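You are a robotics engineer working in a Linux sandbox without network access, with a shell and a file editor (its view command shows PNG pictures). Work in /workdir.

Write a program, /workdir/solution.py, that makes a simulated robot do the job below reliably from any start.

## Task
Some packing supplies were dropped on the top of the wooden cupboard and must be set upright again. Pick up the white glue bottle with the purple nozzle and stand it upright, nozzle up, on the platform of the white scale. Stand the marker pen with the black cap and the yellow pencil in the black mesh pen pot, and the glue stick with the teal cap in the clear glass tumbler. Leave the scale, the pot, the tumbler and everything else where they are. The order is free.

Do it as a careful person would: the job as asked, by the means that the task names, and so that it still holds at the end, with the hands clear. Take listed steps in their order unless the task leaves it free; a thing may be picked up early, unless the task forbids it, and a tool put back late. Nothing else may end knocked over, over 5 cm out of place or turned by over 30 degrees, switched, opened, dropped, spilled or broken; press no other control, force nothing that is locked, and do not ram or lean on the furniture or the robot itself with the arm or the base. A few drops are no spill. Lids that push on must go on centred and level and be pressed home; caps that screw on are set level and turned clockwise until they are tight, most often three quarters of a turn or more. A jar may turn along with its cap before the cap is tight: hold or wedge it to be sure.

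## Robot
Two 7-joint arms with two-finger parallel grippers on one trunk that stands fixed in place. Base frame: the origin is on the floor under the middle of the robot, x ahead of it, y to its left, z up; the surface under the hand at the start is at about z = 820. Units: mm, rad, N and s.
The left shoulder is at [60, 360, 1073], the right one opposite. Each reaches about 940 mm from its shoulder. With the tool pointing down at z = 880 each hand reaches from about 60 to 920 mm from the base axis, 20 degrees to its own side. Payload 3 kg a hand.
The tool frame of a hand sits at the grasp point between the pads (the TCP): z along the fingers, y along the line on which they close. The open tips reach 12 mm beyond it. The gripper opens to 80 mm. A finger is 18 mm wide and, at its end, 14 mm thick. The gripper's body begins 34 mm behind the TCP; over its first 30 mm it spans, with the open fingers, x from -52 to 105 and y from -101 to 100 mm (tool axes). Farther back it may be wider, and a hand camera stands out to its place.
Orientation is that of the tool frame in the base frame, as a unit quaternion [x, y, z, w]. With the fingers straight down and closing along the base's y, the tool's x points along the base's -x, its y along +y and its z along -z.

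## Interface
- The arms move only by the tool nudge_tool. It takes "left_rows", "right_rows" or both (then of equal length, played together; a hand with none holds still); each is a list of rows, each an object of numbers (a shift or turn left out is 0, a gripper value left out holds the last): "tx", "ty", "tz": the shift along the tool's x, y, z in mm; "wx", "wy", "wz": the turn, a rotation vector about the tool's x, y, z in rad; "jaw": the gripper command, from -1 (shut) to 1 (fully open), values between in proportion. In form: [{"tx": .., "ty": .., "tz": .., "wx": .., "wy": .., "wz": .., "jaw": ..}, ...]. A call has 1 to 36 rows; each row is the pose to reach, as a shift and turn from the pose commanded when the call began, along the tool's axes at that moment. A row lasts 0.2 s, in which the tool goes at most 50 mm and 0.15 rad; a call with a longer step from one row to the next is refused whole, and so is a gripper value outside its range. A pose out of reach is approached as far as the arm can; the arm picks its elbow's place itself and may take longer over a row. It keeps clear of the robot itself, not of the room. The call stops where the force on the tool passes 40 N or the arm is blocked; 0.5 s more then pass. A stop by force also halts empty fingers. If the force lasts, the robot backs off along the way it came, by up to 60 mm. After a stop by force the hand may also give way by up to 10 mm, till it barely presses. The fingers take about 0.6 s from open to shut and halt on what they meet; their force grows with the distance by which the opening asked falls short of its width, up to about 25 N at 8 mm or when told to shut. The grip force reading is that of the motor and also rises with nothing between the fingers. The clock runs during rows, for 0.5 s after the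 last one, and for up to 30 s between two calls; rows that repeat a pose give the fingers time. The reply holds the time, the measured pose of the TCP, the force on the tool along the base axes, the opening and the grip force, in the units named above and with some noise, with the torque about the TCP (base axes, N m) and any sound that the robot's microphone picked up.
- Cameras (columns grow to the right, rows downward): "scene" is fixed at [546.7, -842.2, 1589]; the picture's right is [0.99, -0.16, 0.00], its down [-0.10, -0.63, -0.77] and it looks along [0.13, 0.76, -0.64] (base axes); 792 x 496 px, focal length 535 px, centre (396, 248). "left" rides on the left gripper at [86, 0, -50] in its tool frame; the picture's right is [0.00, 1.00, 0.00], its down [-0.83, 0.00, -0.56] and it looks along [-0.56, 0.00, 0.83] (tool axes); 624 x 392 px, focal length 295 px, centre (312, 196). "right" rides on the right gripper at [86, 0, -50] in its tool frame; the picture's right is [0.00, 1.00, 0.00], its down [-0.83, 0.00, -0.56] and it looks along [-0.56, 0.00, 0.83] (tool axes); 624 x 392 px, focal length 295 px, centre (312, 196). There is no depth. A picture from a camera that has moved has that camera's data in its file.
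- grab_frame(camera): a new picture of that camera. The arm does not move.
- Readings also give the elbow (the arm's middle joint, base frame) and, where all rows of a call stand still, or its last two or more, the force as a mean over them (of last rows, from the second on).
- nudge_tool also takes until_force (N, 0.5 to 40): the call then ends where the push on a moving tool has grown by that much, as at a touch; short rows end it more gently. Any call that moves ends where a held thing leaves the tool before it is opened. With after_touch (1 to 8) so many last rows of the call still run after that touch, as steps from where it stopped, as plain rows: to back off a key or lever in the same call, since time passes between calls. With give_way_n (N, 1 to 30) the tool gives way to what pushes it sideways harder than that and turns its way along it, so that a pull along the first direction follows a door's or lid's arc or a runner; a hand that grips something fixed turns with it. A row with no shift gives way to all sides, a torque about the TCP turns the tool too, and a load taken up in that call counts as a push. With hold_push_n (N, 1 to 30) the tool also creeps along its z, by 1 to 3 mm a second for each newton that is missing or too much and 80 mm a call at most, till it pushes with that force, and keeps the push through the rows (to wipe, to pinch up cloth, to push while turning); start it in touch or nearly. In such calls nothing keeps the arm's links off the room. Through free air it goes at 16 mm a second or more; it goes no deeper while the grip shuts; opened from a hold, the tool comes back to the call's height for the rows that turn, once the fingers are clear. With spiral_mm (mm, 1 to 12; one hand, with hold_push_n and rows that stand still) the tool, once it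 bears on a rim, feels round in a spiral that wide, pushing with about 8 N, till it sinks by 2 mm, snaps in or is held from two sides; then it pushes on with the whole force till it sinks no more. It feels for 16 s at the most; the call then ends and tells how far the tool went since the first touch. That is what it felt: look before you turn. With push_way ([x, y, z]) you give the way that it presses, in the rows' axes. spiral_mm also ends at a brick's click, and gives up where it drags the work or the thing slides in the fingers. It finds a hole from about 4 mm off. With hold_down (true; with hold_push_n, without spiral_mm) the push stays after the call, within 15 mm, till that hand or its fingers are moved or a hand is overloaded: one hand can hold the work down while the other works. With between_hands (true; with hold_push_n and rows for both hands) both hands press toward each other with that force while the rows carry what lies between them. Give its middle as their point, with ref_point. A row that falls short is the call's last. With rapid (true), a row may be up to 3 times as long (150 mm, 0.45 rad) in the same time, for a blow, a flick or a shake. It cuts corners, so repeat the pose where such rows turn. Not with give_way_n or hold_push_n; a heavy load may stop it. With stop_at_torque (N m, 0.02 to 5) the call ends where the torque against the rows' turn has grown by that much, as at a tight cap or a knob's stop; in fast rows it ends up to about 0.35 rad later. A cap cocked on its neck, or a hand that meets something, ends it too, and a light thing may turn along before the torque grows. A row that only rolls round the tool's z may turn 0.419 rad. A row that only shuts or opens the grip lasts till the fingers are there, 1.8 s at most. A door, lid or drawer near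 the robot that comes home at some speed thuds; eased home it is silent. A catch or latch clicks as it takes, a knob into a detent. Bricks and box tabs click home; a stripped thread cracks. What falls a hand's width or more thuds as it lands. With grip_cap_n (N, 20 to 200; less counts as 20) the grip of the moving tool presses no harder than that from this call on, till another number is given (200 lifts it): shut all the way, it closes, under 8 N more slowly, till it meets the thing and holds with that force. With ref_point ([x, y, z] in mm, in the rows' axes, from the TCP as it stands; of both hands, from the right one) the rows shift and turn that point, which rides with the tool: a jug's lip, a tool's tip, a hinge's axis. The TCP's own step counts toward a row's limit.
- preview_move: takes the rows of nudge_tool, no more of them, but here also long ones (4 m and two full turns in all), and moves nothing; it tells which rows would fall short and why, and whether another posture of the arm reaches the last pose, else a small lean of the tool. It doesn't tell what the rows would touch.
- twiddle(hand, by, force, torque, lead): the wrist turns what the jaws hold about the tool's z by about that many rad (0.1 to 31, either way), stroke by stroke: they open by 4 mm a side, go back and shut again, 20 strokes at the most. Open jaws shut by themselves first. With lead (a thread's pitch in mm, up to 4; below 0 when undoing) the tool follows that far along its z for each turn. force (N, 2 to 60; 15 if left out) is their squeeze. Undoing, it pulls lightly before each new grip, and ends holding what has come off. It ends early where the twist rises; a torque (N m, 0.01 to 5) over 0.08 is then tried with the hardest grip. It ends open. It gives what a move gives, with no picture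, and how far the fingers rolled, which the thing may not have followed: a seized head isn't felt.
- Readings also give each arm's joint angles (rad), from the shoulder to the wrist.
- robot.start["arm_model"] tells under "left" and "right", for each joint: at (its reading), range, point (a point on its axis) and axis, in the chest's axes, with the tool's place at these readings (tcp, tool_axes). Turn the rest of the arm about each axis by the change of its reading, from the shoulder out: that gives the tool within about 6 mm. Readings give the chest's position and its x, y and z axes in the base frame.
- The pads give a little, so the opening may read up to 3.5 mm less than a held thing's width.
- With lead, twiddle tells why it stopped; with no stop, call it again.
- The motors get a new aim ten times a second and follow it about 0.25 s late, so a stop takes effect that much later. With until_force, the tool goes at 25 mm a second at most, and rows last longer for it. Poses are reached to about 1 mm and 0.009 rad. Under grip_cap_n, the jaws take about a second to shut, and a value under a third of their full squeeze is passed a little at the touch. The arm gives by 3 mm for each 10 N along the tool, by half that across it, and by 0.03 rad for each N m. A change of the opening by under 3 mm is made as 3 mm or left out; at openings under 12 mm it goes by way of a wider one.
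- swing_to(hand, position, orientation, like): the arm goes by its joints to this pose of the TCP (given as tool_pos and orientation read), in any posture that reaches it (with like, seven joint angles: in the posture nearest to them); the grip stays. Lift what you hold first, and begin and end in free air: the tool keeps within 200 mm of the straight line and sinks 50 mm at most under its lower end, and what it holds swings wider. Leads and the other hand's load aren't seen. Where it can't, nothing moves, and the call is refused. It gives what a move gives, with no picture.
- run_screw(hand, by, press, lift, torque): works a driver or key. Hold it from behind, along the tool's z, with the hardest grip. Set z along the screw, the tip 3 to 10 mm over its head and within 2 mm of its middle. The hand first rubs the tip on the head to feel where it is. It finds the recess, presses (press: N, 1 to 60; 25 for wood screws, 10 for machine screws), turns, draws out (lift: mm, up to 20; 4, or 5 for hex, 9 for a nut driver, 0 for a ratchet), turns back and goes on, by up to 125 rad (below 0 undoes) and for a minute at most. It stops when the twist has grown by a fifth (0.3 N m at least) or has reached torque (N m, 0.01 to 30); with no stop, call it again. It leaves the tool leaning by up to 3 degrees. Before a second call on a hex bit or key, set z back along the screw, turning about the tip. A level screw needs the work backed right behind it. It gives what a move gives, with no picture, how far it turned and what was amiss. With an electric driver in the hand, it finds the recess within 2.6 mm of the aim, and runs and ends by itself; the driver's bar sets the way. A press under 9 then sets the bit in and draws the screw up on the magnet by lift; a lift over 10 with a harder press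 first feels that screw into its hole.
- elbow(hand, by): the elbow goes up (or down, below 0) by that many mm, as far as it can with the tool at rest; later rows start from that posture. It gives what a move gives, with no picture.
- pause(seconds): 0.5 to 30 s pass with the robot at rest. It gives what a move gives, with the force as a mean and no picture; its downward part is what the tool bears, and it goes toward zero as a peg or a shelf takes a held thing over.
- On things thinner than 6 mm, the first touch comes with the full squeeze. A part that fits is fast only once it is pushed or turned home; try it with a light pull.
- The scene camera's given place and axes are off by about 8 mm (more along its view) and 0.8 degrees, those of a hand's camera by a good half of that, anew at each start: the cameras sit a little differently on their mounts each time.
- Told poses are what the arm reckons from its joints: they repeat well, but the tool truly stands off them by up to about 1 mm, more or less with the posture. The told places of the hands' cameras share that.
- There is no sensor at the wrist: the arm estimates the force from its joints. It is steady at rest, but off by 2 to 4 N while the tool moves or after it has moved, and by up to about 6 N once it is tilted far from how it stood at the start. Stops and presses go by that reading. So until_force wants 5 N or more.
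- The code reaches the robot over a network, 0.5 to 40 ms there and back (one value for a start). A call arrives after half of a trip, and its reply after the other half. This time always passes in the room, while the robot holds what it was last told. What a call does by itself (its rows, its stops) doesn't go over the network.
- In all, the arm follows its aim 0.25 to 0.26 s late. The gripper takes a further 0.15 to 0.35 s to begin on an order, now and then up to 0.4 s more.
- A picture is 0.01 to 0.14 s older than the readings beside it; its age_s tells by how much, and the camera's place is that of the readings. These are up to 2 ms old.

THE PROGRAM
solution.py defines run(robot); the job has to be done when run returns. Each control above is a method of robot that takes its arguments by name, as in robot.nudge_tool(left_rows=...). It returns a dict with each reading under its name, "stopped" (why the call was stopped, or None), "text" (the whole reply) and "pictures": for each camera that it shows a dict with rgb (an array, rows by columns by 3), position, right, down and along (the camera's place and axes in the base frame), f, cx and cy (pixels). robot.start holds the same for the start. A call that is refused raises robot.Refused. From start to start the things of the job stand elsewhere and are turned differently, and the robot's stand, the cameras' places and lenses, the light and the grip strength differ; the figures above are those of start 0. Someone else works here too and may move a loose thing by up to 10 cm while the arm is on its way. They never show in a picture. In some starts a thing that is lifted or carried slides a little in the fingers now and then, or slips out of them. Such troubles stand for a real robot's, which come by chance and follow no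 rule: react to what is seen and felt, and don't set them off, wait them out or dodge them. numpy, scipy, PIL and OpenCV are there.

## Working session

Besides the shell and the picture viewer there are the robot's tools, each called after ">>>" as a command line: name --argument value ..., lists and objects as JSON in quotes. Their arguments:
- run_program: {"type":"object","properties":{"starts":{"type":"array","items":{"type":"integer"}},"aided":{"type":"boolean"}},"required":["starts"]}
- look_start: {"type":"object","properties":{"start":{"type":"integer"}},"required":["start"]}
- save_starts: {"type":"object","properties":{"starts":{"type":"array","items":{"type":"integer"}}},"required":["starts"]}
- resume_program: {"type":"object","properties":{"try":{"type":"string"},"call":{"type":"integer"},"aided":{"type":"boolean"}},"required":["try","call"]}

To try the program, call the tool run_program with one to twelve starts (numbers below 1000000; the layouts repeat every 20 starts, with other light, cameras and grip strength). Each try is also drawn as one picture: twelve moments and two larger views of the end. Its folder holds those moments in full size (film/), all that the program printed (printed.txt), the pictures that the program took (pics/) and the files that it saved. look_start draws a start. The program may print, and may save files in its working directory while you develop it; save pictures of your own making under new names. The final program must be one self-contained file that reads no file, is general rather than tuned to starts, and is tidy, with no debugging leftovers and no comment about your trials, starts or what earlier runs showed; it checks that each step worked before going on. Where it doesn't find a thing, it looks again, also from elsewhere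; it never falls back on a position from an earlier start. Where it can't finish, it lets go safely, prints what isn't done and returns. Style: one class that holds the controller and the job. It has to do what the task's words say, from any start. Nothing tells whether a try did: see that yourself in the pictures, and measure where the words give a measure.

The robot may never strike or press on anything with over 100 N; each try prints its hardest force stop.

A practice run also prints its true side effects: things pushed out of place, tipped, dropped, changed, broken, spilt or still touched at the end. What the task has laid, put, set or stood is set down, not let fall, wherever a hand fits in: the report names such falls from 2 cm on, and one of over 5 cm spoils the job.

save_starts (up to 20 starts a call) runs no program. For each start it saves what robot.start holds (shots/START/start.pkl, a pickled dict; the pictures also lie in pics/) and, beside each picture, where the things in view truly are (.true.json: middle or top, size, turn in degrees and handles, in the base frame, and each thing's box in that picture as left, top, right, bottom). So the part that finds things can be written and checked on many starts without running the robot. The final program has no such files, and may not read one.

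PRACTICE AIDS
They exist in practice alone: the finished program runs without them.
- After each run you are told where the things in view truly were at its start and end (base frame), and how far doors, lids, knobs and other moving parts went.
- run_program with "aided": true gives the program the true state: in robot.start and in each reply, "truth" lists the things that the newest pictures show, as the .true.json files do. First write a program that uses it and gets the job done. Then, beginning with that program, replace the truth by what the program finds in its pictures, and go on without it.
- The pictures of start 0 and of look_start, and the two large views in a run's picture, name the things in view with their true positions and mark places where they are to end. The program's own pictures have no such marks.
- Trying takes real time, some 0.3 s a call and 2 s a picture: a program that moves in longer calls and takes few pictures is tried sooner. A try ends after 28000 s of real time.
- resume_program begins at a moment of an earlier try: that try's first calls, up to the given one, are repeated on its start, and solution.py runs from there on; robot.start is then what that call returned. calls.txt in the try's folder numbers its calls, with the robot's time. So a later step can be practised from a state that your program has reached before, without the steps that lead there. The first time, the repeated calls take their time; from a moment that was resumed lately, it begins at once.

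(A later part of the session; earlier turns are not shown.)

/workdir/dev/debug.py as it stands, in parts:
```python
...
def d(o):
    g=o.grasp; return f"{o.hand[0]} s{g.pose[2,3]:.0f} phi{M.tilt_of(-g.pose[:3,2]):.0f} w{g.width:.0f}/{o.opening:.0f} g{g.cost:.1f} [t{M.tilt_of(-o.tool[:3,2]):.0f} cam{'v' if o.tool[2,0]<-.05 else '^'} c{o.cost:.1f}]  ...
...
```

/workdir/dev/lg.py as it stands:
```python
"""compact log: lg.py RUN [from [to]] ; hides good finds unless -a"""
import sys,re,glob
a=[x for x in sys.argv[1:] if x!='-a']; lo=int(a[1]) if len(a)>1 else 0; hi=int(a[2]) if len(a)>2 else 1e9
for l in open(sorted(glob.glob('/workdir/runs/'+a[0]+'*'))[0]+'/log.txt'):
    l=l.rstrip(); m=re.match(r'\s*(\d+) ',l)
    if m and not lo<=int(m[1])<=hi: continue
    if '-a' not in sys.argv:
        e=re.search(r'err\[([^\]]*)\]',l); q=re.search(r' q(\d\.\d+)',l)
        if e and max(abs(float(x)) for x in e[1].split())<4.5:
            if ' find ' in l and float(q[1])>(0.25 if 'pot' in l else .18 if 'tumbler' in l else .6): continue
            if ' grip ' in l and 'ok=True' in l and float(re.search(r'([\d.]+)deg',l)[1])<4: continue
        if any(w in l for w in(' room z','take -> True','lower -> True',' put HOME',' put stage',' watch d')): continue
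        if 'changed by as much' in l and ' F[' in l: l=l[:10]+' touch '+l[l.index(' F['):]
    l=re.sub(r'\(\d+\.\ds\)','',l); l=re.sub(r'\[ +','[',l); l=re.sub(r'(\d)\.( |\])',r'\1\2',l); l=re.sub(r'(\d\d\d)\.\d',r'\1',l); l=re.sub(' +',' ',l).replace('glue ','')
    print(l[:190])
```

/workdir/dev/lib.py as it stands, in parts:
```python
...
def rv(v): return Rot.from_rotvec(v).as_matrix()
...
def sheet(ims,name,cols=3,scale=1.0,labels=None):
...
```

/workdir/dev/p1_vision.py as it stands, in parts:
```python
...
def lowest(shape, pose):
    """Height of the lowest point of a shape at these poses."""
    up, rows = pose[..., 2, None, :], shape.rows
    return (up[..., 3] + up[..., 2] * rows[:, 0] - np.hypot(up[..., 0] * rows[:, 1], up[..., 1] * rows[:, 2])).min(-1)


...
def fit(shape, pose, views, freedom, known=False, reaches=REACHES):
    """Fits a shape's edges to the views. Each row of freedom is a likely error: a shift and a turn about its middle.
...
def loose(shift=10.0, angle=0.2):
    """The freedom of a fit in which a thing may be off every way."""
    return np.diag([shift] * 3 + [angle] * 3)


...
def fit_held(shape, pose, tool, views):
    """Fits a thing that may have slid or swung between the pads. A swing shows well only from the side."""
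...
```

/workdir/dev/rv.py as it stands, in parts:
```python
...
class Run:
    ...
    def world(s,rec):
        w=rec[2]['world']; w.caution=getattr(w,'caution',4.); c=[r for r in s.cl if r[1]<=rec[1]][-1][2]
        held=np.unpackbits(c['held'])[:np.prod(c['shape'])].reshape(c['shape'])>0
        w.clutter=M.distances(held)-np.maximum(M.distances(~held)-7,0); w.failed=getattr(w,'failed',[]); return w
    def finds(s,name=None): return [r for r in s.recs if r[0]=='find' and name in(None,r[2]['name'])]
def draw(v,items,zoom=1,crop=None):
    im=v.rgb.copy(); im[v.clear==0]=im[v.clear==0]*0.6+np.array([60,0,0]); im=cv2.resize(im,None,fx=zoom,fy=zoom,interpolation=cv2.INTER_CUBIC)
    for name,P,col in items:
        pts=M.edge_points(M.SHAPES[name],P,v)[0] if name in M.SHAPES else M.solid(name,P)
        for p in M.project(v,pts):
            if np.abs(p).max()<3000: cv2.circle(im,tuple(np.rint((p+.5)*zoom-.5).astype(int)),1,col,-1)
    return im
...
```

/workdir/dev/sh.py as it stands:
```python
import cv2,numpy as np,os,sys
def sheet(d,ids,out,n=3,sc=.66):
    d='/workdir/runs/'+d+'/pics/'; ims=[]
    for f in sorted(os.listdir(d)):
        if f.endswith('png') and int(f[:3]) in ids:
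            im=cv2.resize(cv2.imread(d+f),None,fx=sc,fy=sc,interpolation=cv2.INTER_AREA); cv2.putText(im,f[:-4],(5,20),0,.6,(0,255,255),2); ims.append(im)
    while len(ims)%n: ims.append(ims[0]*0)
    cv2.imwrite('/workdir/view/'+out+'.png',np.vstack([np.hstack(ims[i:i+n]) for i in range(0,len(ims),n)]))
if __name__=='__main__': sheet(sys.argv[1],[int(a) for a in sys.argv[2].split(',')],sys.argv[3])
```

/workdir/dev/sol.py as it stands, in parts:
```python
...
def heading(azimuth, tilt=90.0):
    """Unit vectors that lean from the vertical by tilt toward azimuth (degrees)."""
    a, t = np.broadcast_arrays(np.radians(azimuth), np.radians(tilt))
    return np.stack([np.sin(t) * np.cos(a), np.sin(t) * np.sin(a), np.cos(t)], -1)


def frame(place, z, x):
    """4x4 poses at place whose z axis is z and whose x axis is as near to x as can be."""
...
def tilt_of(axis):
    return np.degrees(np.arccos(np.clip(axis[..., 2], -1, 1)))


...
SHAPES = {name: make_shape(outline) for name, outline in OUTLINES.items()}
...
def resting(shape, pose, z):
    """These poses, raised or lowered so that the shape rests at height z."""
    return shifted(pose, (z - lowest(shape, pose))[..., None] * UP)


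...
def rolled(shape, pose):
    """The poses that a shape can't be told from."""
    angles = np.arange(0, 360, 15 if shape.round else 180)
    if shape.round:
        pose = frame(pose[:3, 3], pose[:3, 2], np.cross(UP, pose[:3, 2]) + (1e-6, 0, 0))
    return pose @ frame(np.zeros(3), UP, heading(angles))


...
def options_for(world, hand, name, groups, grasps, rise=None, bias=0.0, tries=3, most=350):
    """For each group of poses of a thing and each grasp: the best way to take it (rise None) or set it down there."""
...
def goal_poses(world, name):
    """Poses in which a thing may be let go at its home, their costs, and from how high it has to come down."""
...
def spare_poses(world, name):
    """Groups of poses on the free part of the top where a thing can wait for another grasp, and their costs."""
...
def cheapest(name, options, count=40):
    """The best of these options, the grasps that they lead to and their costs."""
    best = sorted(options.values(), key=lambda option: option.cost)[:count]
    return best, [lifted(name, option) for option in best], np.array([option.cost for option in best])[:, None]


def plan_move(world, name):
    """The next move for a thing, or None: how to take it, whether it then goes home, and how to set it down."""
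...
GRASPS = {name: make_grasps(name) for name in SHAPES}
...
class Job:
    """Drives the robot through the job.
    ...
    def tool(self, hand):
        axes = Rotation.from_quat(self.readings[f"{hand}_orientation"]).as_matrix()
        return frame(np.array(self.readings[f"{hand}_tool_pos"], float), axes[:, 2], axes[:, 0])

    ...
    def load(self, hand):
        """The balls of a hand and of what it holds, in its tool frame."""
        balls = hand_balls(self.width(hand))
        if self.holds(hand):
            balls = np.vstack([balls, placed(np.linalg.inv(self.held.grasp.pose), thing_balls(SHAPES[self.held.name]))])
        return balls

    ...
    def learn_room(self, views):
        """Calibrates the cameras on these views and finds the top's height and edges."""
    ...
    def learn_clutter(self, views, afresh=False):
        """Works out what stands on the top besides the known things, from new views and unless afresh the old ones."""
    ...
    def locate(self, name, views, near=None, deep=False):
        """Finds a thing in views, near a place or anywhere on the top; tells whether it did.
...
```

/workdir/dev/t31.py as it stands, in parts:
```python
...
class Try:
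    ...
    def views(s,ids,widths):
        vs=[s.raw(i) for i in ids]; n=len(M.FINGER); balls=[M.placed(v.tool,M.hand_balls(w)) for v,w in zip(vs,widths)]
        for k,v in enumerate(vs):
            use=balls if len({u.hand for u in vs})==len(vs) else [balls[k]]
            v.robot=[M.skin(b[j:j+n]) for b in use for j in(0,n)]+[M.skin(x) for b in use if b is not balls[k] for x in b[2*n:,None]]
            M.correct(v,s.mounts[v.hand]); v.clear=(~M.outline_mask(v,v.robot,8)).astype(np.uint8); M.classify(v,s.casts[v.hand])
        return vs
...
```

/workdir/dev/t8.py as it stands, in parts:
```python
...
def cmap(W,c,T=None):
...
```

```bash
cd /workdir; cp dev/bak/sol_023.py solution.py; cd dev; python lg.py 025_start266 0 330 | cut -c1-170 | head -90; cat rv.py; cat t8.py t9.py
```

```text
 40 50s PLAN stick c4: l s22 phi15 w24/50 g0.0 [t15 camv c2.0] @[618 593 869] -> stage l s22 phi15 w24/50 g0.0 [t15 camv c19.8] @[668 80 869] 
 53 101s drift [76.6 -64.3 27 ]
 54 101s INHAND [2.9 0.1 23.3] w24.5 g30.6 z1003
 62 123s touch F[-0.7, -2.0, 1.7] z892
 70 130s PLAN stick c4: r s40 phi45 w24/50 g3.0 [t45 cam^ c3.6] @[667 80.8 869] -> HOME r s40 phi45 w24/33 g3.0 [t45 cam^ c16.5] @[926 -393 880] 
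 83 152s INHAND [-26 -0.3 31.2] w23.8 g29.4 z1004
 91 176s touch F[-0.1, -0.5, 0.7] z920
 99 183s PLAN bottle c4: r s0 phi65 w66/80 g2.2 [t25 cam^ c10.0] @[704 -348 841] -> HOME r s0 phi65 w66/80 g2.2 [t65 camv c17.2] @[713 249 926] 
115 204s PLAN bottle c4: r s0 phi65 w66/80 g2.2 [t25 cam^ c10.0] @[704 -348 841] -> HOME r s0 phi65 w66/80 g2.2 [t65 camv c17.4] @[713 249 926] 
127 226s INHAND [-3 -0.3 6.3] w62.6 g29.2 z974
130 236s INHAND [-2.8 0.2 8.8] w62.6 g29.7 z995
133 240s find scale v[40, 41] q0.50 [698 249 820] t0 err[2 -0.5] tt0 
136 248s touch F[2.7, 2.8, 0.7] z927
140 249s TRUE craft bottle moved [1 3 0] to [715, 255, 926] tilt 0
144 254s REVIEW ['pen pot']
150 263s PLAN marker c4: l s46 phi90 w17/43 g0.9 [t0 cam^ c7.1] @[762 424 829] -> stage l s46 phi90 w17/43 g0.9 [t0 cam^ c21.8] @[668 -140 829] 
163 286s INHAND [-44.6 0.1 6.2] w19.0 g29.9 z963
163 292s route left 3 
173 308s touch F[-0.5, -0.9, 2.8] z836
177 309s TRUE marker pen moved [0 0 -2] to [669, -139, 830] tilt 1
181 314s PLAN marker c4: r s46 phi65 w17/43 g0.9 [t25 cam^ c3.0] @[669 -140 829] -> HOME r s46 phi65 w17/31 g0.9 [t57 camv c12.2] @[799 -381 891] 
194 338s INHAND [13.2 -0.8 65.1] w0.0 g23.2 z830
194 340s stop[nudge_tool] hand): the held thing left the tool; the commanded pose is now the measured one F[-0.2, 2.2, 0.0] z883
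194 340s BACK OFF RuntimeError: the marker slipped out of the fingers
202 349s PLAN marker c4: r s46 phi57 w17/43 g0.9 [t33 cam^ c3.3] @[663 -137 829] -> HOME r s46 phi57 w17/31 g0.9 [t49 camv c12.0] @[799 -383 891] 
214 370s INHAND [33.4 -1.5 31.8] w19.4 g29.9 z964
223 398s touch F[-1.3, 0.9, 0.6] z937
226 399s find pen pot v[64, 65] q0.04 [799 -383 820] t0 err[2.2 -1 ] tt0 
227 399s TRUE marker pen moved [14 -9 -2] to [810, -391, 890] tilt 69
231 404s PLAN pencil c4: r s55 phi77 w8/34 g1.0 [t13 camv c2.9] @[718 -10.1 824] -> HOME r s55 phi77 w8/34 g1.0 [t69 cam^ c13.6] @[811 -367 908] 
244 430s touch F[0.8, -1.2, 0.9] z833
246 431s TRUE pencil moved [0 1 0] to [717, -9.0, 824] tilt 19
247 433s INHAND [-51.8 0.9 22.9] w5.4 g29.6 z959
254 448s INHAND [-50.2 -0.3 25.6] w5.4 g29.8 z1031
256 458s touch F[-1.4, 1.5, 3.1] z965
259 459s find pen pot v[72, 73] q0.18 [798 -380 820] t0 err[1 1.5] tt0 
260 459s TRUE pencil moved [6 -14 -13] to [816, -381, 896] tilt 59
260 459s TRUE marker pen moved [-2 -1 -1] to [808, -392, 889] tilt 68
264 464s REVIEW ['pen pot', 'scale', 'tumbler']
285 498s end real 819s cpu 108 rss 286
"""load a run's records: R=load('007_start1'); R.view(id) ; draw overlays"""
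import pickle,sys,glob,numpy as np,cv2,sol as M
from lib import sheet
from scipy.spatial.transform import Rotation as Rot
np.set_printoptions(precision=1,suppress=True,linewidth=200)
NAMES={'glue stick':'glue stick','glue bottle':'craft glue bottle','marker':'marker pen','pencil':'pencil','scale':'kitchen scale','pen pot':'pen pot','tumbler':'tumbler'}
class Run:
    def __init__(s,name):
        d=sorted(glob.glob('/workdir/runs/'+name+'*'))[0]; f=open(d+'/views.pkl','rb'); s.recs=[]; s.raw={}
        while True:
            try: r=pickle.load(f)
            except EOFError: break
            if r[0]=='view': s.raw[r[1]]=r[2]
            else: s.recs.append(r)
        c=[r for r in s.recs if r[0]=='clutter']
        s.cams=c[-1][2]['cams'] if c else {}; s.casts=c[-1][2]['casts'] if c else None; s.cl=c
    def view(s,i):
        d=s.raw[i]; v=M.make_view(d['pic'],d['hand']); v.id=i; v.robot=d['robot']; v.rgb=d['pic']['rgb']; M.correct(v,d['mount'])
        if i in s.cams: v.place,v.axes=s.cams[i]
        v.clear=(~M.outline_mask(v,v.robot,8)).astype(np.uint8); M.classify(v,d['cast'] if i not in s.cams and d['cast'] is not None else s.casts[d['hand']]); v.truth=d['truth']
        return v
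    def world(s,rec):
        w=rec[2]['world']; w.caution=getattr(w,'caution',4.); c=[r for r in s.cl if r[1]<=rec[1]][-1][2]
        held=np.unpackbits(c['held'])[:np.prod(c['shape'])].reshape(c['shape'])>0
        w.clutter=M.distances(held)-np.maximum(M.distances(~held)-7,0); w.failed=getattr(w,'failed',[]); return w
    def finds(s,name=None): return [r for r in s.recs if r[0]=='find' and name in(None,r[2]['name'])]
def draw(v,items,zoom=1,crop=None):
    im=v.rgb.copy(); im[v.clear==0]=im[v.clear==0]*0.6+np.array([60,0,0]); im=cv2.resize(im,None,fx=zoom,fy=zoom,interpolation=cv2.INTER_CUBIC)
    for name,P,col in items:
        pts=M.edge_points(M.SHAPES[name],P,v)[0] if name in M.SHAPES else M.solid(name,P)
        for p in M.project(v,pts):
            if np.abs(p).max()<3000: cv2.circle(im,tuple(np.rint((p+.5)*zoom-.5).astype(int)),1,col,-1)
    return im
if __name__=='__main__':
    R=Run(sys.argv[1]); ids=[int(a) for a in sys.argv[2].split(',')]; ims=[]
    for i in ids:
        v=R.view(i); it=[(r[2]['name'],r[2]['result'][0],(0,255,0)) for r in R.finds() if i in r[2]['ids'] and len(r[2]['ids'])<5]
        it+=[(r[2]['held'].name,r[2]['tool']@np.linalg.inv(r[2]['held'].grasp.pose),(255,255,0)) for r in R.recs if r[0]=='grip' and i in r[2]['ids']]
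        ims.append(draw(v,it))
    sheet(ims,'a',2 if len(ims)<5 else 3,1.0 if len(ims)<5 else .85,ids)
"""real clutter map around a thing: t8.py RUN name[:k] ..."""
from rv import *
from scipy import ndimage
def cmap(W,c,T=None):
    g=M.level_grid(W.z,1.0,(c[0]-196,c[0]+196),(c[1]-250,c[1]+250)); H=W.clutter==0
    col=H[...,:int(150/M.CELL)]; h=(col*(np.arange(col.shape[2])+1)).max(2)*M.CELL; hi=H[...,int(150/M.CELL):].any(2)
    at=[(g[...,0]-M.ROOM_X[0])/M.CELL,(g[...,1]-M.ROOM_Y[0])/M.CELL]
    hh=ndimage.map_coordinates(h,at,order=0); hi=ndimage.map_coordinates(hi,at,order=0)
    im=cv2.applyColorMap(np.uint8(hh/150*255),cv2.COLORMAP_TURBO)[...,::-1].copy(); im[hh==0]=0; im[g[...,0]>W.x[1]+4]//=2
    im[hi&((np.indices(hi.shape).sum(0)%6)==0)]=255
    for k,P in W.poses.items(): cv2.polylines(im,[cv2.convexHull(np.int32(M.solid(k,P)[:,1::-1]-g[0,0,1::-1]))],True,(255,255,255))
    return np.ascontiguousarray(im[::-1,::-1])
if __name__=='__main__':
    R=Run(sys.argv[1]); ims=[]
    for a in sys.argv[2:]:
        rec=[r for r in R.recs if r[0]=='plan' and a.split(':')[0] in r[2]['name']][int(a.split(':')[1])]; W=R.world(rec); c=W.poses[rec[2]['name']][:3,3]
        V=[R.view(i) for i in R.cams]
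        V=[v for v in V if np.all(np.abs(M.project(v,c)-v.mid)<[230,140])]; V.sort(key=lambda v:np.linalg.norm(v.place-c))
        ims+=[V[0].rgb,V[1].rgb,cmap(W,c)]
    sheet(ims,'a',3,1.0)
from rv import *
import copy
from debug import d
R=Run(sys.argv[1])
for a in sys.argv[2:]:
    rec=[r for r in R.recs if r[0]=='plan' and a.split(':')[0] in r[2]['name']][int(a.split(':')[1])]; W0=R.world(rec); n=rec[2]['name']; W=M.without(W0,n); out=[]
    for g in M.GRASPS[n]:
        for P in M.rolled(M.SHAPES[n],W0.poses[n]):
            T=P@g.pose
            if T[2,2]>0.1: continue
            B=M.placed(T,M.hand_balls(min(g.width+14,80))); c=M.clearance(W,B[:,None],M.FINGERS[:,None]); k=c.argmin()
            W2=copy.copy(W); W2.poses={}; c2=M.clearance(W2,B[k][None,None],M.FINGERS[k])[0]
            r=min(M.reach_cost(W.arms[h],T) for h in M.HANDS)
            if np.isfinite(r): out.append((c[k],f"s{g.pose[2,3]:.0f} phi{M.tilt_of(-g.pose[:3,2]):.0f} w{g.width:.0f} z{T[:3,2]} x{T[:3,0]} ball{M.hand_balls(80.)[k]} at{B[k,:3]} {'clutter' if abs(c2-c[k])<1e-6 else 'thing'} r{r:.1f}"))
    print(a)
    for c,t in sorted(out)[::-1][:6]: print('  %.1f'%c,t)
    for h in M.HANDS:
        t=M.options_for(W0,h,n,M.rolled(M.SHAPES[n],W0.poses[n])[None],M.GRASPS[n],tries=6)
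        for o in M.cheapest(n,t,4)[0]: print('   take',d(o))
```

```bash
cd /workdir/dev; cat > t34.py <<'E'
from rv import *
from debug import d
R=Run('025_start266'); recs=[r for r in R.recs if r[0]=='plan']; n='glue stick'; S=M.SHAPES[n]
for k in (0,-1):
  for ang in (-159,-69,21,111):
    W=R.world(recs[k]); W.poses=dict(W.poses)
    W.poses[n]=M.resting(S,M.frame(np.array([716,467,833.]),M.heading(ang),M.UP),W.z)
    p=M.plan_move(W,n)
    tk={h:M.options_for(W,h,n,M.rolled(S,W.poses[n])[None],M.GRASPS[n],tries=6) for h in M.HANDS}
    print(k,ang,{h:len(t) for h,t in tk.items()},p and (d(p.take),p.home,d(p.put)))
E
timeout 500 python t34.py; python sh.py 024_start266 59,62,65,68,71,74,77,80,83,86,89,92 a; cat t31.py
```

```text
0 -159 {'left': 35, 'right': 0} ('l s22 phi77 w24/50 g0.0 [t13 camv c2.6] @[716.  467.  832.9]', False, 'l s22 phi77 w24/50 g0.0 [t77 cam^ c24.3] @[728.  140.  869.2]')
0 -69 {'left': 0, 'right': 0} None
0 21 {'left': 5, 'right': 0} ('l s5 phi90 w24/50 g0.0 [t0 cam^ c7.6] @[716.  467.  832.9]', False, 'l s5 phi90 w24/50 g0.0 [t0 cam^ c36.0] @[668.   80.  832.9]')
0 111 {'left': 6, 'right': 0} ('l s33 phi105 w24/50 g1.0 [t15 cam^ c5.4] @[716.  467.  832.9]', False, 'l s33 phi105 w24/50 g1.0 [t15 cam^ c34.2] @[668.   80.  832.9]')
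-1 -159 {'left': 35, 'right': 0} ('l s22 phi77 w24/50 g0.0 [t13 camv c2.3] @[716.  467.  832.9]', False, 'l s22 phi77 w24/50 g0.0 [t77 cam^ c27.4] @[668.   80.  869.2]')
-1 -69 {'left': 20, 'right': 0} ('l s22 phi77 w24/50 g0.0 [t13 camv c10.5] @[716.  467.  832.9]', False, 'l s22 phi77 w24/50 g0.0 [t77 cam^ c35.6] @[668.   80.  869.2]')
-1 21 {'left': 14, 'right': 0} None
-1 111 {'left': 13, 'right': 0} None
"""views from the pics of an unaided try, with the mounts of an aided replay of the same start"""
import json,glob,numpy as np,cv2,sol as M,rv
class Try:
    def __init__(s,name,replay):
        s.d='/workdir/runs/'+name+'/pics/'; s.R=rv.Run(replay); last={d['hand']:d for d in s.R.raw.values()}
        s.mounts={h:last[h]['mount'] for h in M.HANDS}; s.casts=s.R.casts; s.W=s.R.world(s.R.finds()[-1]); s.W.other=None
    def raw(s,i):
        f=glob.glob(f'{s.d}{i:03d}_*.png')[0]; h=f.split('_')[-1][:-4]; j=json.load(open(f[:-3]+'json'))
        p=dict(position=j['position'],down=np.array(j['down']),along=np.array(j['along']),right=np.cross(j['down'],j['along']),rgb=cv2.imread(f)[...,::-1].copy())
        q=[d['pic'] for d in s.R.raw.values() if d['hand']==h][0]; p.update(f=q['f'],cx=q['cx'],cy=q['cy'])
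        v=M.make_view(p,h); v.id=i; v.tool=M.frame(v.place,v.axes[:,2],v.axes[:,0])@np.linalg.inv(s.W.arms[h].camera); return v
    def views(s,ids,widths):
        vs=[s.raw(i) for i in ids]; n=len(M.FINGER); balls=[M.placed(v.tool,M.hand_balls(w)) for v,w in zip(vs,widths)]
        for k,v in enumerate(vs):
            use=balls if len({u.hand for u in vs})==len(vs) else [balls[k]]
            v.robot=[M.skin(b[j:j+n]) for b in use for j in(0,n)]+[M.skin(x) for b in use if b is not balls[k] for x in b[2*n:,None]]
            M.correct(v,s.mounts[v.hand]); v.clear=(~M.outline_mask(v,v.robot,8)).astype(np.uint8); M.classify(v,s.casts[v.hand])
        return vs
if __name__=='__main__':
    from lib import sheet
    T=Try('021_start201','022_start201'); W=T.W; print({k:v[:3,3].round() for k,v in W.poses.items()})
    vs=T.views([238,239],[80,22]); pot=W.poses['pen pot'][:3,3]
    for known in (M.frame(pot+(0,8,88),M.heading(90,17),(1,0,0)),M.frame(pot+(-10,0,88),M.heading(180,8),(1,0,0))):
        W.poses['pencil']=known; near=known[:3,3]; print('deep',M.shows_depth(vs,near),M.shows_depth(vs,pot))
        x,y=np.add.outer(near[:2],(-115,115)); P,q=M.find(W,'pencil',vs,x,y); print(P[:3,3],M.tilt_of(P[:3,2]),q,M.is_home(W,'pencil',P),M.lowest(M.SHAPES['pencil'],P))
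    for g in M.guess_poses(W,'pencil',vs,x,y):
        Q,q=M.settle(M.SHAPES['pencil'],g,vs,M.floor_under(W,g)); 
        if q>.4: print('  ',g[:3,3],Q[:3,3],round(M.tilt_of(Q[:3,2])),round(q,2),M.is_home(W,'pencil',Q))
    sheet([rv.draw(v,[('pencil',P,(0,255,0))]) for v in vs],'a',2,1.0,[238,239])
```

View /workdir/view/a.png

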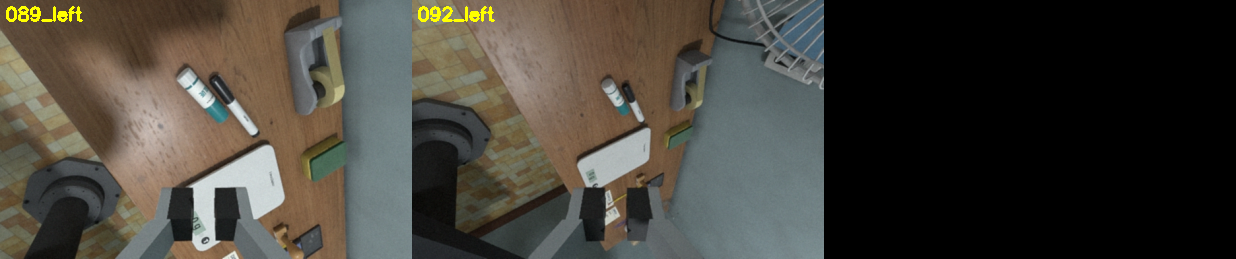

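```bash
cd /workdir/dev; ls ../runs/024_start266/pics | grep png | sed 's/.png//; s/_left/L/; s/_right/R/' | tr '\n' ' '; echo; awk 'NR>=135' ../runs/024_start266/calls.txt | awk '{printf "%s:%d:%s ", $1,$2,substr($4,1,1)}' | cut -c1-4200; cat ../runs/024_start266/pics/089_left.json
```

```text
000L 000R 000_scene 003L 004R 008L 009R 012L 013R 017L 018R 021L 022R 026L 027R 033R 036R 040L 043L 047L 055L 060L 072L 075L 079L 082L 085L 089L 092L 096R 099R 102R 106R 109R 113R 116R 119R 123R 126R 132R 136R 147L 148R 153L 154R 159L 160R 165L 166R 171L 172R 176L 177R 187L 188R 193L 194R 199L 200R 203R 207R 212R 216R 226L 227R 232L 233R 238L 239R 242R 245R 248R 252R 255R 261L 265L 275L 276R 281L 282R 287L 288R 293R 297R 307R 310R 314R 317R 320R 324L 327L 333R 337R 347R 350R 354R 358R 368L 369R 374L 375R 380L 381R 386R 390R 399R 402R 406R 410R 420L 421R 426L 427R 431L 432R 438R 442R 452L 453R 459L 460R 464L 465R 469R 472R 475L 478L 481R 485R 488R 491R 494L 497L 500R 503R 506R 509R 513L 516L 519R 522R 
135:218:p 136:218:g 137:219:g 138:220:n 139:223:n 140:224:p 141:224:g 142:224:g 143:226:n 144:227:n 145:228:s 146:229:p 147:229:g 148:229:g 149:231:n 150:234:n 151:235:p 152:235:g 153:235:g 154:237:n 155:239:n 156:241:s 157:244:s 158:246:s 159:249:s 160:250:p 161:250:g 162:250:g 163:252:n 164:255:n 165:258:n 166:259:p 167:259:g 168:259:g 169:261:n 170:263:n 171:264:p 172:264:g 173:264:g 174:267:s 175:268:p 176:268:g 177:271:s 178:273:s 179:274:p 180:274:g 181:278:n 182:280:s 183:281:p 184:281:g 185:283:n 186:286:n 187:287:p 188:287:g 189:289:n 190:291:n 191:292:n 192:298:n 193:300:s 194:302:s 195:304:s 196:305:p 197:305:g 198:305:g 199:307:n 200:310:n 201:313:n 202:314:p 203:314:g 204:314:g 205:316:n 206:318:n 207:319:p 208:319:g 209:319:g 210:326:s 211:327:p 212:327:g 213:328:s 214:329:p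 215:329:g 216:331:s 217:332:p 218:332:g 219:335:s 220:336:p 221:336:g 222:338:s 223:339:p 224:339:g 225:354:n 226:356:s 227:358:s 228:359:p 229:359:g 230:361:n 231:364:n 232:365:p 233:365:g 234:367:n 235:369:n 236:371:n 237:377:n 238:379:s 239:382:s 240:384:s 241:385:p 242:385:g 243:385:g 244:388:n 245:391:n 246:393:n 247:394:p 248:394:g 249:394:g 250:396:n 251:398:n 252:399:p 253:399:g 254:399:g 255:404:n 256:406:s 257:410:s 258:411:p 259:411:g 260:413:n 261:416:n 262:417:p 263:417:g 264:418:n 265:420:n 266:422:n 267:428:n 268:430:s 269:432:s 270:434:s 271:435:p 272:435:g 273:437:s 274:438:p 275:438:g 276:444:s 277:446:p 278:446:g 279:447:s 280:448:p 281:448:g 282:450:s 283:451:p 284:451:g 285:453:s 286:457:s 287:458:p 288:458:g 289:460:s 290:461:p 291:461:g 292:467:n 293:469:s 294:472:s 295:473:p 296:473:g 297:475:n 298:479:n 299:480:p 300:480:g 301:482:n 302:483:n 303:485:n 304:491:n 305:492:n 306:494:n 307:497:s 308:498:p 309:498:g 310:500:s 311:501:p 312:501:g 313:507:n 314:510:s 315:511:p 316:511:g 317:513:n 318:517:n 319:518:p 320:518:g 321:520:n 322:521:n 323:523:n 324:529:n 325:531:s 326:533:s 327:535:s 328:537:p 329:537:g 330:537:g 331:538:n 332:541:n 333:544:n 334:545:p 335:545:g 336:545:g 337:547:n 338:549:n 339:550:p 340:550:g 341:550:g 342:555:n 343:558:s 344:560:s 345:561:p 346:561:g 347:563:n 348:566:n 349:567:p 350:567:g 351:569:n 352:571:n 353:572:n 354:578:n 355:581:s 356:583:s 357:584:p 358:584:g 359:586:s 360:587:p 361:587:g 362:592:n 363:593:s 364:594:p 365:594:g 366:596:n 367:599:n 368:601:p 369:601:g 370:602:n 371:604:n 372:606:n 373:612:n 374:614:s 375:616:s 376:619:s 377:620:p 378:620:g 379:620:g 380:622:n 381:627:n 382:630:n 383:631:p 384:631:g 385:632:g 386:633:n 387:635:n 388:636:p 389:636:g 390:636:g 391:640:n 392:644:s 393:647:s 394:648:p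 395:648:g 396:650:n 397:653:n 398:654:p 399:654:g 400:656:n 401:657:n 402:661:n 403:662:n 404:669:n 405:672:s 406:673:s 407:676:s 408:677:p 409:677:g 410:677:g 411:678:n 412:683:n 413:686:n 414:687:p 415:687:g 416:687:g 417:689:n 418:691:n 419:692:p 420:692:g 421:692:g 422:695:s 423:698:s 424:699:p 425:699:g 426:703:s 427:704:p 428:704:g 429:709:s 430:710:p 431:710:g 432:712:s 433:713:p 434:713:g 435:718:s 436:719:p 437:719:g 438:722:s 439:723:p 440:724:g 441:727:s 442:728:p 443:728:g 444:731:s 445:732:p 446:732:g 447:735:s 448:736:p 449:736:g 450:739:s 451:740:p 452:740:g 453:745:s 454:746:p 455:746:g 456:750:s 457:751:p 458:751:g 459:754:s 460:755:p 461:756:g 462:758:s 463:759:p 464:759:g 465:763:s 466:764:p 467:764:g 468:766:s 469:767:p 470:767:g 471:772:s 472:773:p 473:773:g 474:777:s 475:778:p 476:778:g 477:780:s 478:782:s 
{"position": [653.0, 564.3, 1113.0], "right": [0.8837, -0.3416, 0.3201], "down": [-0.4437, -0.8289, 0.3406], "along": [0.1489, -0.443, -0.8841], "f": 294.6, "cx": 312.0, "cy": 196.0, "age_s": 0.048}
```

```bash
cd /workdir/dev; cat > t35.py <<'E'
from t31 import *
from debug import d
from t8 import cmap
from lib import sheet
import pickle,time
T=Try('024_start266','025_start266'); W=T.W; W.poses={}; W.failed=[]; W.caution=4.
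J=M.Job.__new__(M.Job); J.world=W; J.held=None; J.last_seen={}; J.votes=0
V=[v for p in [(3,4),(8,9),(12,13),(17,18),(21,22),(26,27)] for v in T.views(p,[80,80])]+[T.views([i],[80])[0] for i in (33,36,40,43,47)]
J.learn_room(V); T.mounts=J.mounts; T.casts=J.casts
for n in M.SURE: J.locate(n,V)
J.learn_clutter(V,True); print({k:v[:3,3].round() for k,v in W.poses.items()})
one=lambda ids:[T.views([i],[80])[0] for i in ids]
n='glue stick'; del W.poses[n]; print(J.locate(n,T.views([72,75],[80,80]),np.array([690,530,840.])),W.poses[n][:3,3],W.poses[n][:3,2])
def rep(tag):
    for c in M.CAUTIONS:
        W.caution=c; t=time.time(); P,b,r=M.goal_poses(W,n)
        tk={h:len(M.options_for(W,h,n,M.rolled(M.SHAPES[n],W.poses[n])[None],M.GRASPS[n],tries=6)) for h in M.HANDS}
        en={h:len(M.options_for(W,h,n,P[None],M.GRASPS[n],r,b,tries=8)) for h in M.HANDS}
        p=M.plan_move(W,n); print(tag,c,len(P),tk,en,p and (d(p.take),d(p.put)),'%.1fs'%(time.time()-t))
    W.caution=4.
J.learn_clutter(one([79,82,85,89,92])); J.learn_clutter(one([96,99,102,106,109])); rep('first')
a=cmap(W,W.poses[n][:3,3]); b=cmap(W,W.poses['tumbler'][:3,3])
J.learn_clutter(one([113,116,119,123,126]))
E=T.R.world(T.R.finds()[-1])
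old=dict(W.poses)
W.poses['glue bottle']=E.poses['glue bottle']; J.learn_clutter(one([242,245,248,252,255]))
for k in('marker','pencil'): W.poses[k]=E.poses[k]
rep('later'); pickle.dump(W,open('w266.pkl','wb'))
sheet([a,b,cmap(W,W.poses[n][:3,3]),cmap(W,W.poses['tumbler'][:3,3])],'a',2,1.0)
E
timeout 560 python t35.py
```

```text
{'pen pot': array([ 797., -382.,  821.]), 'tumbler': array([ 927., -393.,  821.]), 'scale': array([696., 250., 821.]), 'glue stick': array([618., 593., 869.]), 'glue bottle': array([ 705., -348.,  842.]), 'marker': array([762., 424., 829.]), 'pencil': array([718., -10., 824.])}
True [716.9 467.9 832.8] [ 0.4 -0.9  0. ]
first 4.0 168 {'left': 0, 'right': 0} {'left': 0, 'right': 5} None 1.2s
first -3.0 168 {'left': 0, 'right': 0} {'left': 0, 'right': 5} None 1.2s
first -10.0 168 {'left': 0, 'right': 0} {'left': 0, 'right': 5} None 1.3s
first -17.0 168 {'left': 0, 'right': 0} {'left': 0, 'right': 8} None 1.4s
later 4.0 168 {'left': 0, 'right': 0} {'left': 0, 'right': 5} None 1.2s
later -3.0 168 {'left': 0, 'right': 0} {'left': 0, 'right': 5} None 1.3s
later -10.0 168 {'left': 0, 'right': 0} {'left': 0, 'right': 5} None 1.3s
later -17.0 168 {'left': 0, 'right': 0} {'left': 0, 'right': 8} None 1.5s
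```

View /workdir/view/a.png

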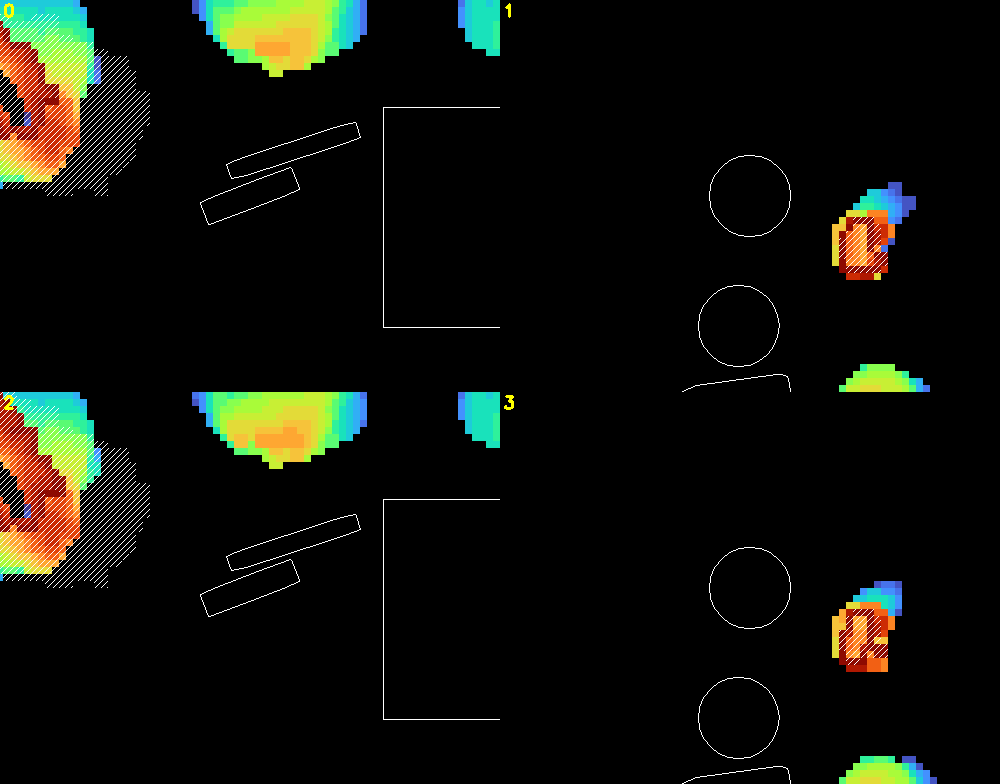

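```bash
cd /workdir/dev; cat > t36.py <<'E'
from rv import *
from debug import d
import time
W=pickle.load(open('w266.pkl','rb')); R=Run('025_start266'); E=R.finds()[-1][2]['world']; n='glue stick'
for k in('marker','pencil','glue bottle'): W.poses[k]=E.poses[k]
pickle.dump(W,open('w266b.pkl','wb'))
for c in M.CAUTIONS:
    W.caution=c; t=time.time(); P,b,r=M.goal_poses(W,n)
    tk={h:M.options_for(W,h,n,M.rolled(M.SHAPES[n],W.poses[n])[None],M.GRASPS[n],tries=6) for h in M.HANDS}
    en={h:M.options_for(W,h,n,P[None],M.GRASPS[n],r,b,tries=8) for h in M.HANDS}
    p=M.plan_move(W,n); print(c,len(P),[len(x) for x in tk.values()],[len(x) for x in en.values()],p and (d(p.take),d(p.put)),'%.1fs'%(time.time()-t))
    if c==4:
        for o in M.cheapest(n,tk['left'],30)[0]: print('  take',d(o))
        for o in M.cheapest(n,en['right'],30)[0]: print('  end',d(o))
        sp,wt=M.spare_poses(W,n); on=np.full(len(sp),np.inf); _,g,cs=M.cheapest(n,en['right'])
        for (s,_),t in M.options_for(W,'right',n,sp,g,None,cs,2).items(): on[s]=min(on[s],t.cost)
        print(len(sp),[(sp[s,0,:2,3].astype(int).tolist(),int(M.tilt_of(sp[s,0,:3,2])),int(on[s])) for s in range(len(sp)) if np.isfinite(on[s]) or sp[s,0,2,2]>.5])
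E
timeout 500 python t36.py
```

```text
4.0 168 [18, 0] [0, 0] None 0.8s
  take l s5 phi90 w24/50 g0.0 [t0 cam^ c2.5] @[716.9 467.9 832.8]
  take l s22 phi90 w24/50 g0.0 [t0 cam^ c2.9] @[716.9 467.9 832.8]
  take l s5 phi77 w24/50 g0.0 [t13 cam^ c3.0] @[716.9 467.9 832.8]
  take l s5 phi90 w24/50 g0.0 [t0 cam^ c3.7] @[716.9 467.9 832.8]
  take l s22 phi90 w24/50 g0.0 [t0 cam^ c4.3] @[716.9 467.9 832.8]
  take l s33 phi90 w24/50 g1.0 [t0 cam^ c4.6] @[716.9 467.9 832.8]
  take l s22 phi77 w24/50 g0.0 [t13 cam^ c5.4] @[716.9 467.9 832.8]
  take l s5 phi65 w24/50 g0.0 [t25 cam^ c6.0] @[716.9 467.9 832.8]
  take l s33 phi90 w24/50 g1.0 [t0 cam^ c6.2] @[716.9 467.9 832.8]
  take l s5 phi77 w24/50 g0.0 [t13 camv c7.0] @[716.9 467.9 832.8]
  take l s40 phi90 w24/50 g3.0 [t0 cam^ c7.6] @[716.9 467.9 832.8]
  take l s40 phi105 w24/50 g3.0 [t15 camv c7.7] @[716.9 467.9 832.8]
  take l s40 phi105 w24/50 g3.0 [t15 cam^ c8.0] @[716.9 467.9 832.8]
  take l s40 phi90 w24/50 g3.0 [t0 cam^ c9.3] @[716.9 467.9 832.8]
  take l s22 phi77 w24/50 g0.0 [t13 camv c9.9] @[716.9 467.9 832.8]
  take l s33 phi77 w24/50 g1.0 [t13 cam^ c11.0] @[716.9 467.9 832.8]
  take l s5 phi57 w24/50 g0.0 [t33 cam^ c13.0] @[716.9 467.9 832.8]
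  take l s33 phi77 w24/50 g1.0 [t13 camv c16.0] @[716.9 467.9 832.8]Traceback (most recent call last):
  File "/workdir/dev/t36.py", line 17, in <module>
    print(len(sp),[(sp[s,0,:2,3].astype(int).tolist(),int(M.tilt_of(sp[s,0,:3,2])),int(on[s])) for s in range(len(sp)) if np.isfinite(on[s]) or sp[s,0,2,2]>.5])
                                                                                   ~~~^^^^^^^
OverflowError: cannot convert float infinity to integer
```

```bash
cd /workdir/dev; cat > t37.py <<'E'
from t31 import *
from lib import sheet
T=Try('024_start266','025_start266'); W=T.W; S=M.SHAPES['glue bottle']
rec=[r for r in T.R.recs if r[0]=='grip' and r[2]['held'].name=='glue bottle']
G=rec[0][2]['held'].grasp.pose; print(G.round(2)); ims=[]
for ids in [(147,148),(153,154),(159,160),(165,166),(171,172),(176,177),(187,188),(193,194)]:
    vs=T.views(ids,[80,62]); tool=vs[1].tool; P0=tool@np.linalg.inv(G); P,q=M.fit_held(S,P0,tool,vs)
    if q>.4: G=np.linalg.inv(P)@tool
    print(ids,'tool',tool[:3,3],'t%.0f'%M.tilt_of(-tool[:3,2]),'q%.2f'%q,'tilt %.1f -> %.1f'%(M.tilt_of(P0[:3,2]),M.tilt_of(P[:3,2])),'low %.1f -> %.1f'%(M.lowest(S,P0)-W.z,M.lowest(S,P)-W.z),P[:3,3],[round(M.fit(S,P,[v],M.loose(1e-3,1e-5),True,(3,))[1],2) for v in vs])
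    if ids[0] in(147,153,165): ims+=[rv.draw(v,[('glue bottle',P,(0,255,0))]) for v in vs]
sheet(ims,'a',2,1.0,list(range(6)))
E
timeout 500 python t37.py; grep -n "def fit_held" -A28 p1_vision.py
```

```text
[[ 0.   1.  -0.   0. ]
 [ 0.4 -0.  -0.9  5.2]
 [-0.9  0.  -0.4  0. ]
 [ 0.   0.   0.   1. ]]
(147, 148) tool [713.6 243.9 995.3] t65 q0.46 tilt 0.2 -> 5.7 low 87.0 -> 78.1 [714.4 252.  987.6] [0.69, 0.44]
(153, 154) tool [714.7 243.  934.4] t55 q0.43 tilt 4.6 -> 1.3 low 15.9 -> 40.4 [714.5 250.6 949.1] [0.57, 0.53]
(159, 160) tool [713.1 241.  981.9] t53 q0.43 tilt 1.3 -> 5.4 low 87.8 -> 50.7 [711.6 248.  960.2] [0.63, 0.45]
(165, 166) tool [713.4 241.2 934.4] t53 q0.41 tilt 5.2 -> 10.5 low 3.2 -> 10.3 [710.5 249.  920.4] [0.59, 0.44]
(171, 172) tool [713.9 240.6 982.1] t53 q0.47 tilt 10.5 -> 5.7 low 58.1 -> 63.1 [711.6 249.4 972.7] [0.65, 0.43]
(176, 177) tool [713.5 240.6 934.3] t53 q0.44 tilt 5.6 -> 8.6 low 15.3 -> 17.3 [710.9 250.3 927.2] [0.57, 0.44]
(187, 188) tool [ 689.9 -272.3  920.9] t37 q0.74 tilt 98.7 -> 97.0 low 67.9 -> 72.1 [ 688.8 -279.   914.4] [0.62, 0.65]
(193, 194) tool [ 689.1 -254.2  848.9] t29 q0.75 tilt 89.4 -> 89.4 low -1.1 -> -1.1 [ 688.3 -259.9  841.5] [0.64, 0.63]
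595:def fit_held(shape, pose, tool, views):
596-    """Fits a thing that may have slid or swung between the pads. A swing shows well only from the side."""
597-    (x, y, z), axis, arm = tool[:3, :3].T, pose[:3, 2], pose[:3, 3] - tool[:3, 3]
598-    spine = np.outer(np.linspace(-1, 1, 11), shape.half * UP)
599-    aside = any(share_shown(view, moved(pose, spine)) * abs(unit(pose[:3, 3] - view.place) @ y) > 0.25
600-                for view in views)
601-    shifts = (4 * axis, (4 if aside else 1.5) * np.cross(y, axis), y)
602-    turns = (0.02 * x, (0.15 if aside else 0.02) * y, 0.02 * z, 0.1 * axis)
603-    freedom = np.array([np.r_[way, 0, 0, 0] for way in shifts] + [np.r_[np.cross(way, arm), way] for way in turns])
604-    fits = [fit_evenly(shape, pose, views, loose(0.5, 0.005), (3, 3))]
605-    angles = (0, 12, -12, 25, -25, 40, -40) if aside or not shape.round else (0,)
606-    for angle, slides, enough in [(a, (0, -9, 9, -18, 18), 0.7) for a in angles] + [(0, (-27, 27, -36, 36), 0.45)]:
607-        swung = tool @ frame(np.zeros(3), heading(0, angle), (1, 0, 0)) @ np.linalg.inv(tool) @ pose
608-        if len(fits) > 1 and max(quality for _, quality in fits) >= enough:
609-            continue
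610-        for slide in slides:
611-            there, quality = fit_evenly(shape, shifted(swung, slide * swung[:3, 2]), views, freedom)
612-            fits.append((there, quality - 0.1 * ramp(length(moved(there - pose, spine)).max(), 2, 15)))
613-    return max(fits, key=lambda fitted: fitted[1])
614-
615-
616-def rim_scores(views, cup, z, x, y, step=1.25):
617-    """Over a grid of middles: how much of the thin dark ring of a cup's rim shows there."""
618-    grid = level_grid(z + cup.height - 0.7, step, (x[0] - 50, x[1] + 50), (y[0] - 50, y[1] + 50))
619-    ways = heading(np.arange(0, 180, 22.5))[:, :2]
620-    total, mass, score = np.zeros((len(ways),) + grid.shape[:2], np.float32), 0, 0
621-    for view in views:
622-        weight = cv2.erode(covered(view, grid), np.ones((9, 9), np.uint8)) * nearness(view, grid)
623-        light = draped(view, tones_of(view, LIGHT), grid, cv2.INTER_CUBIC)
```

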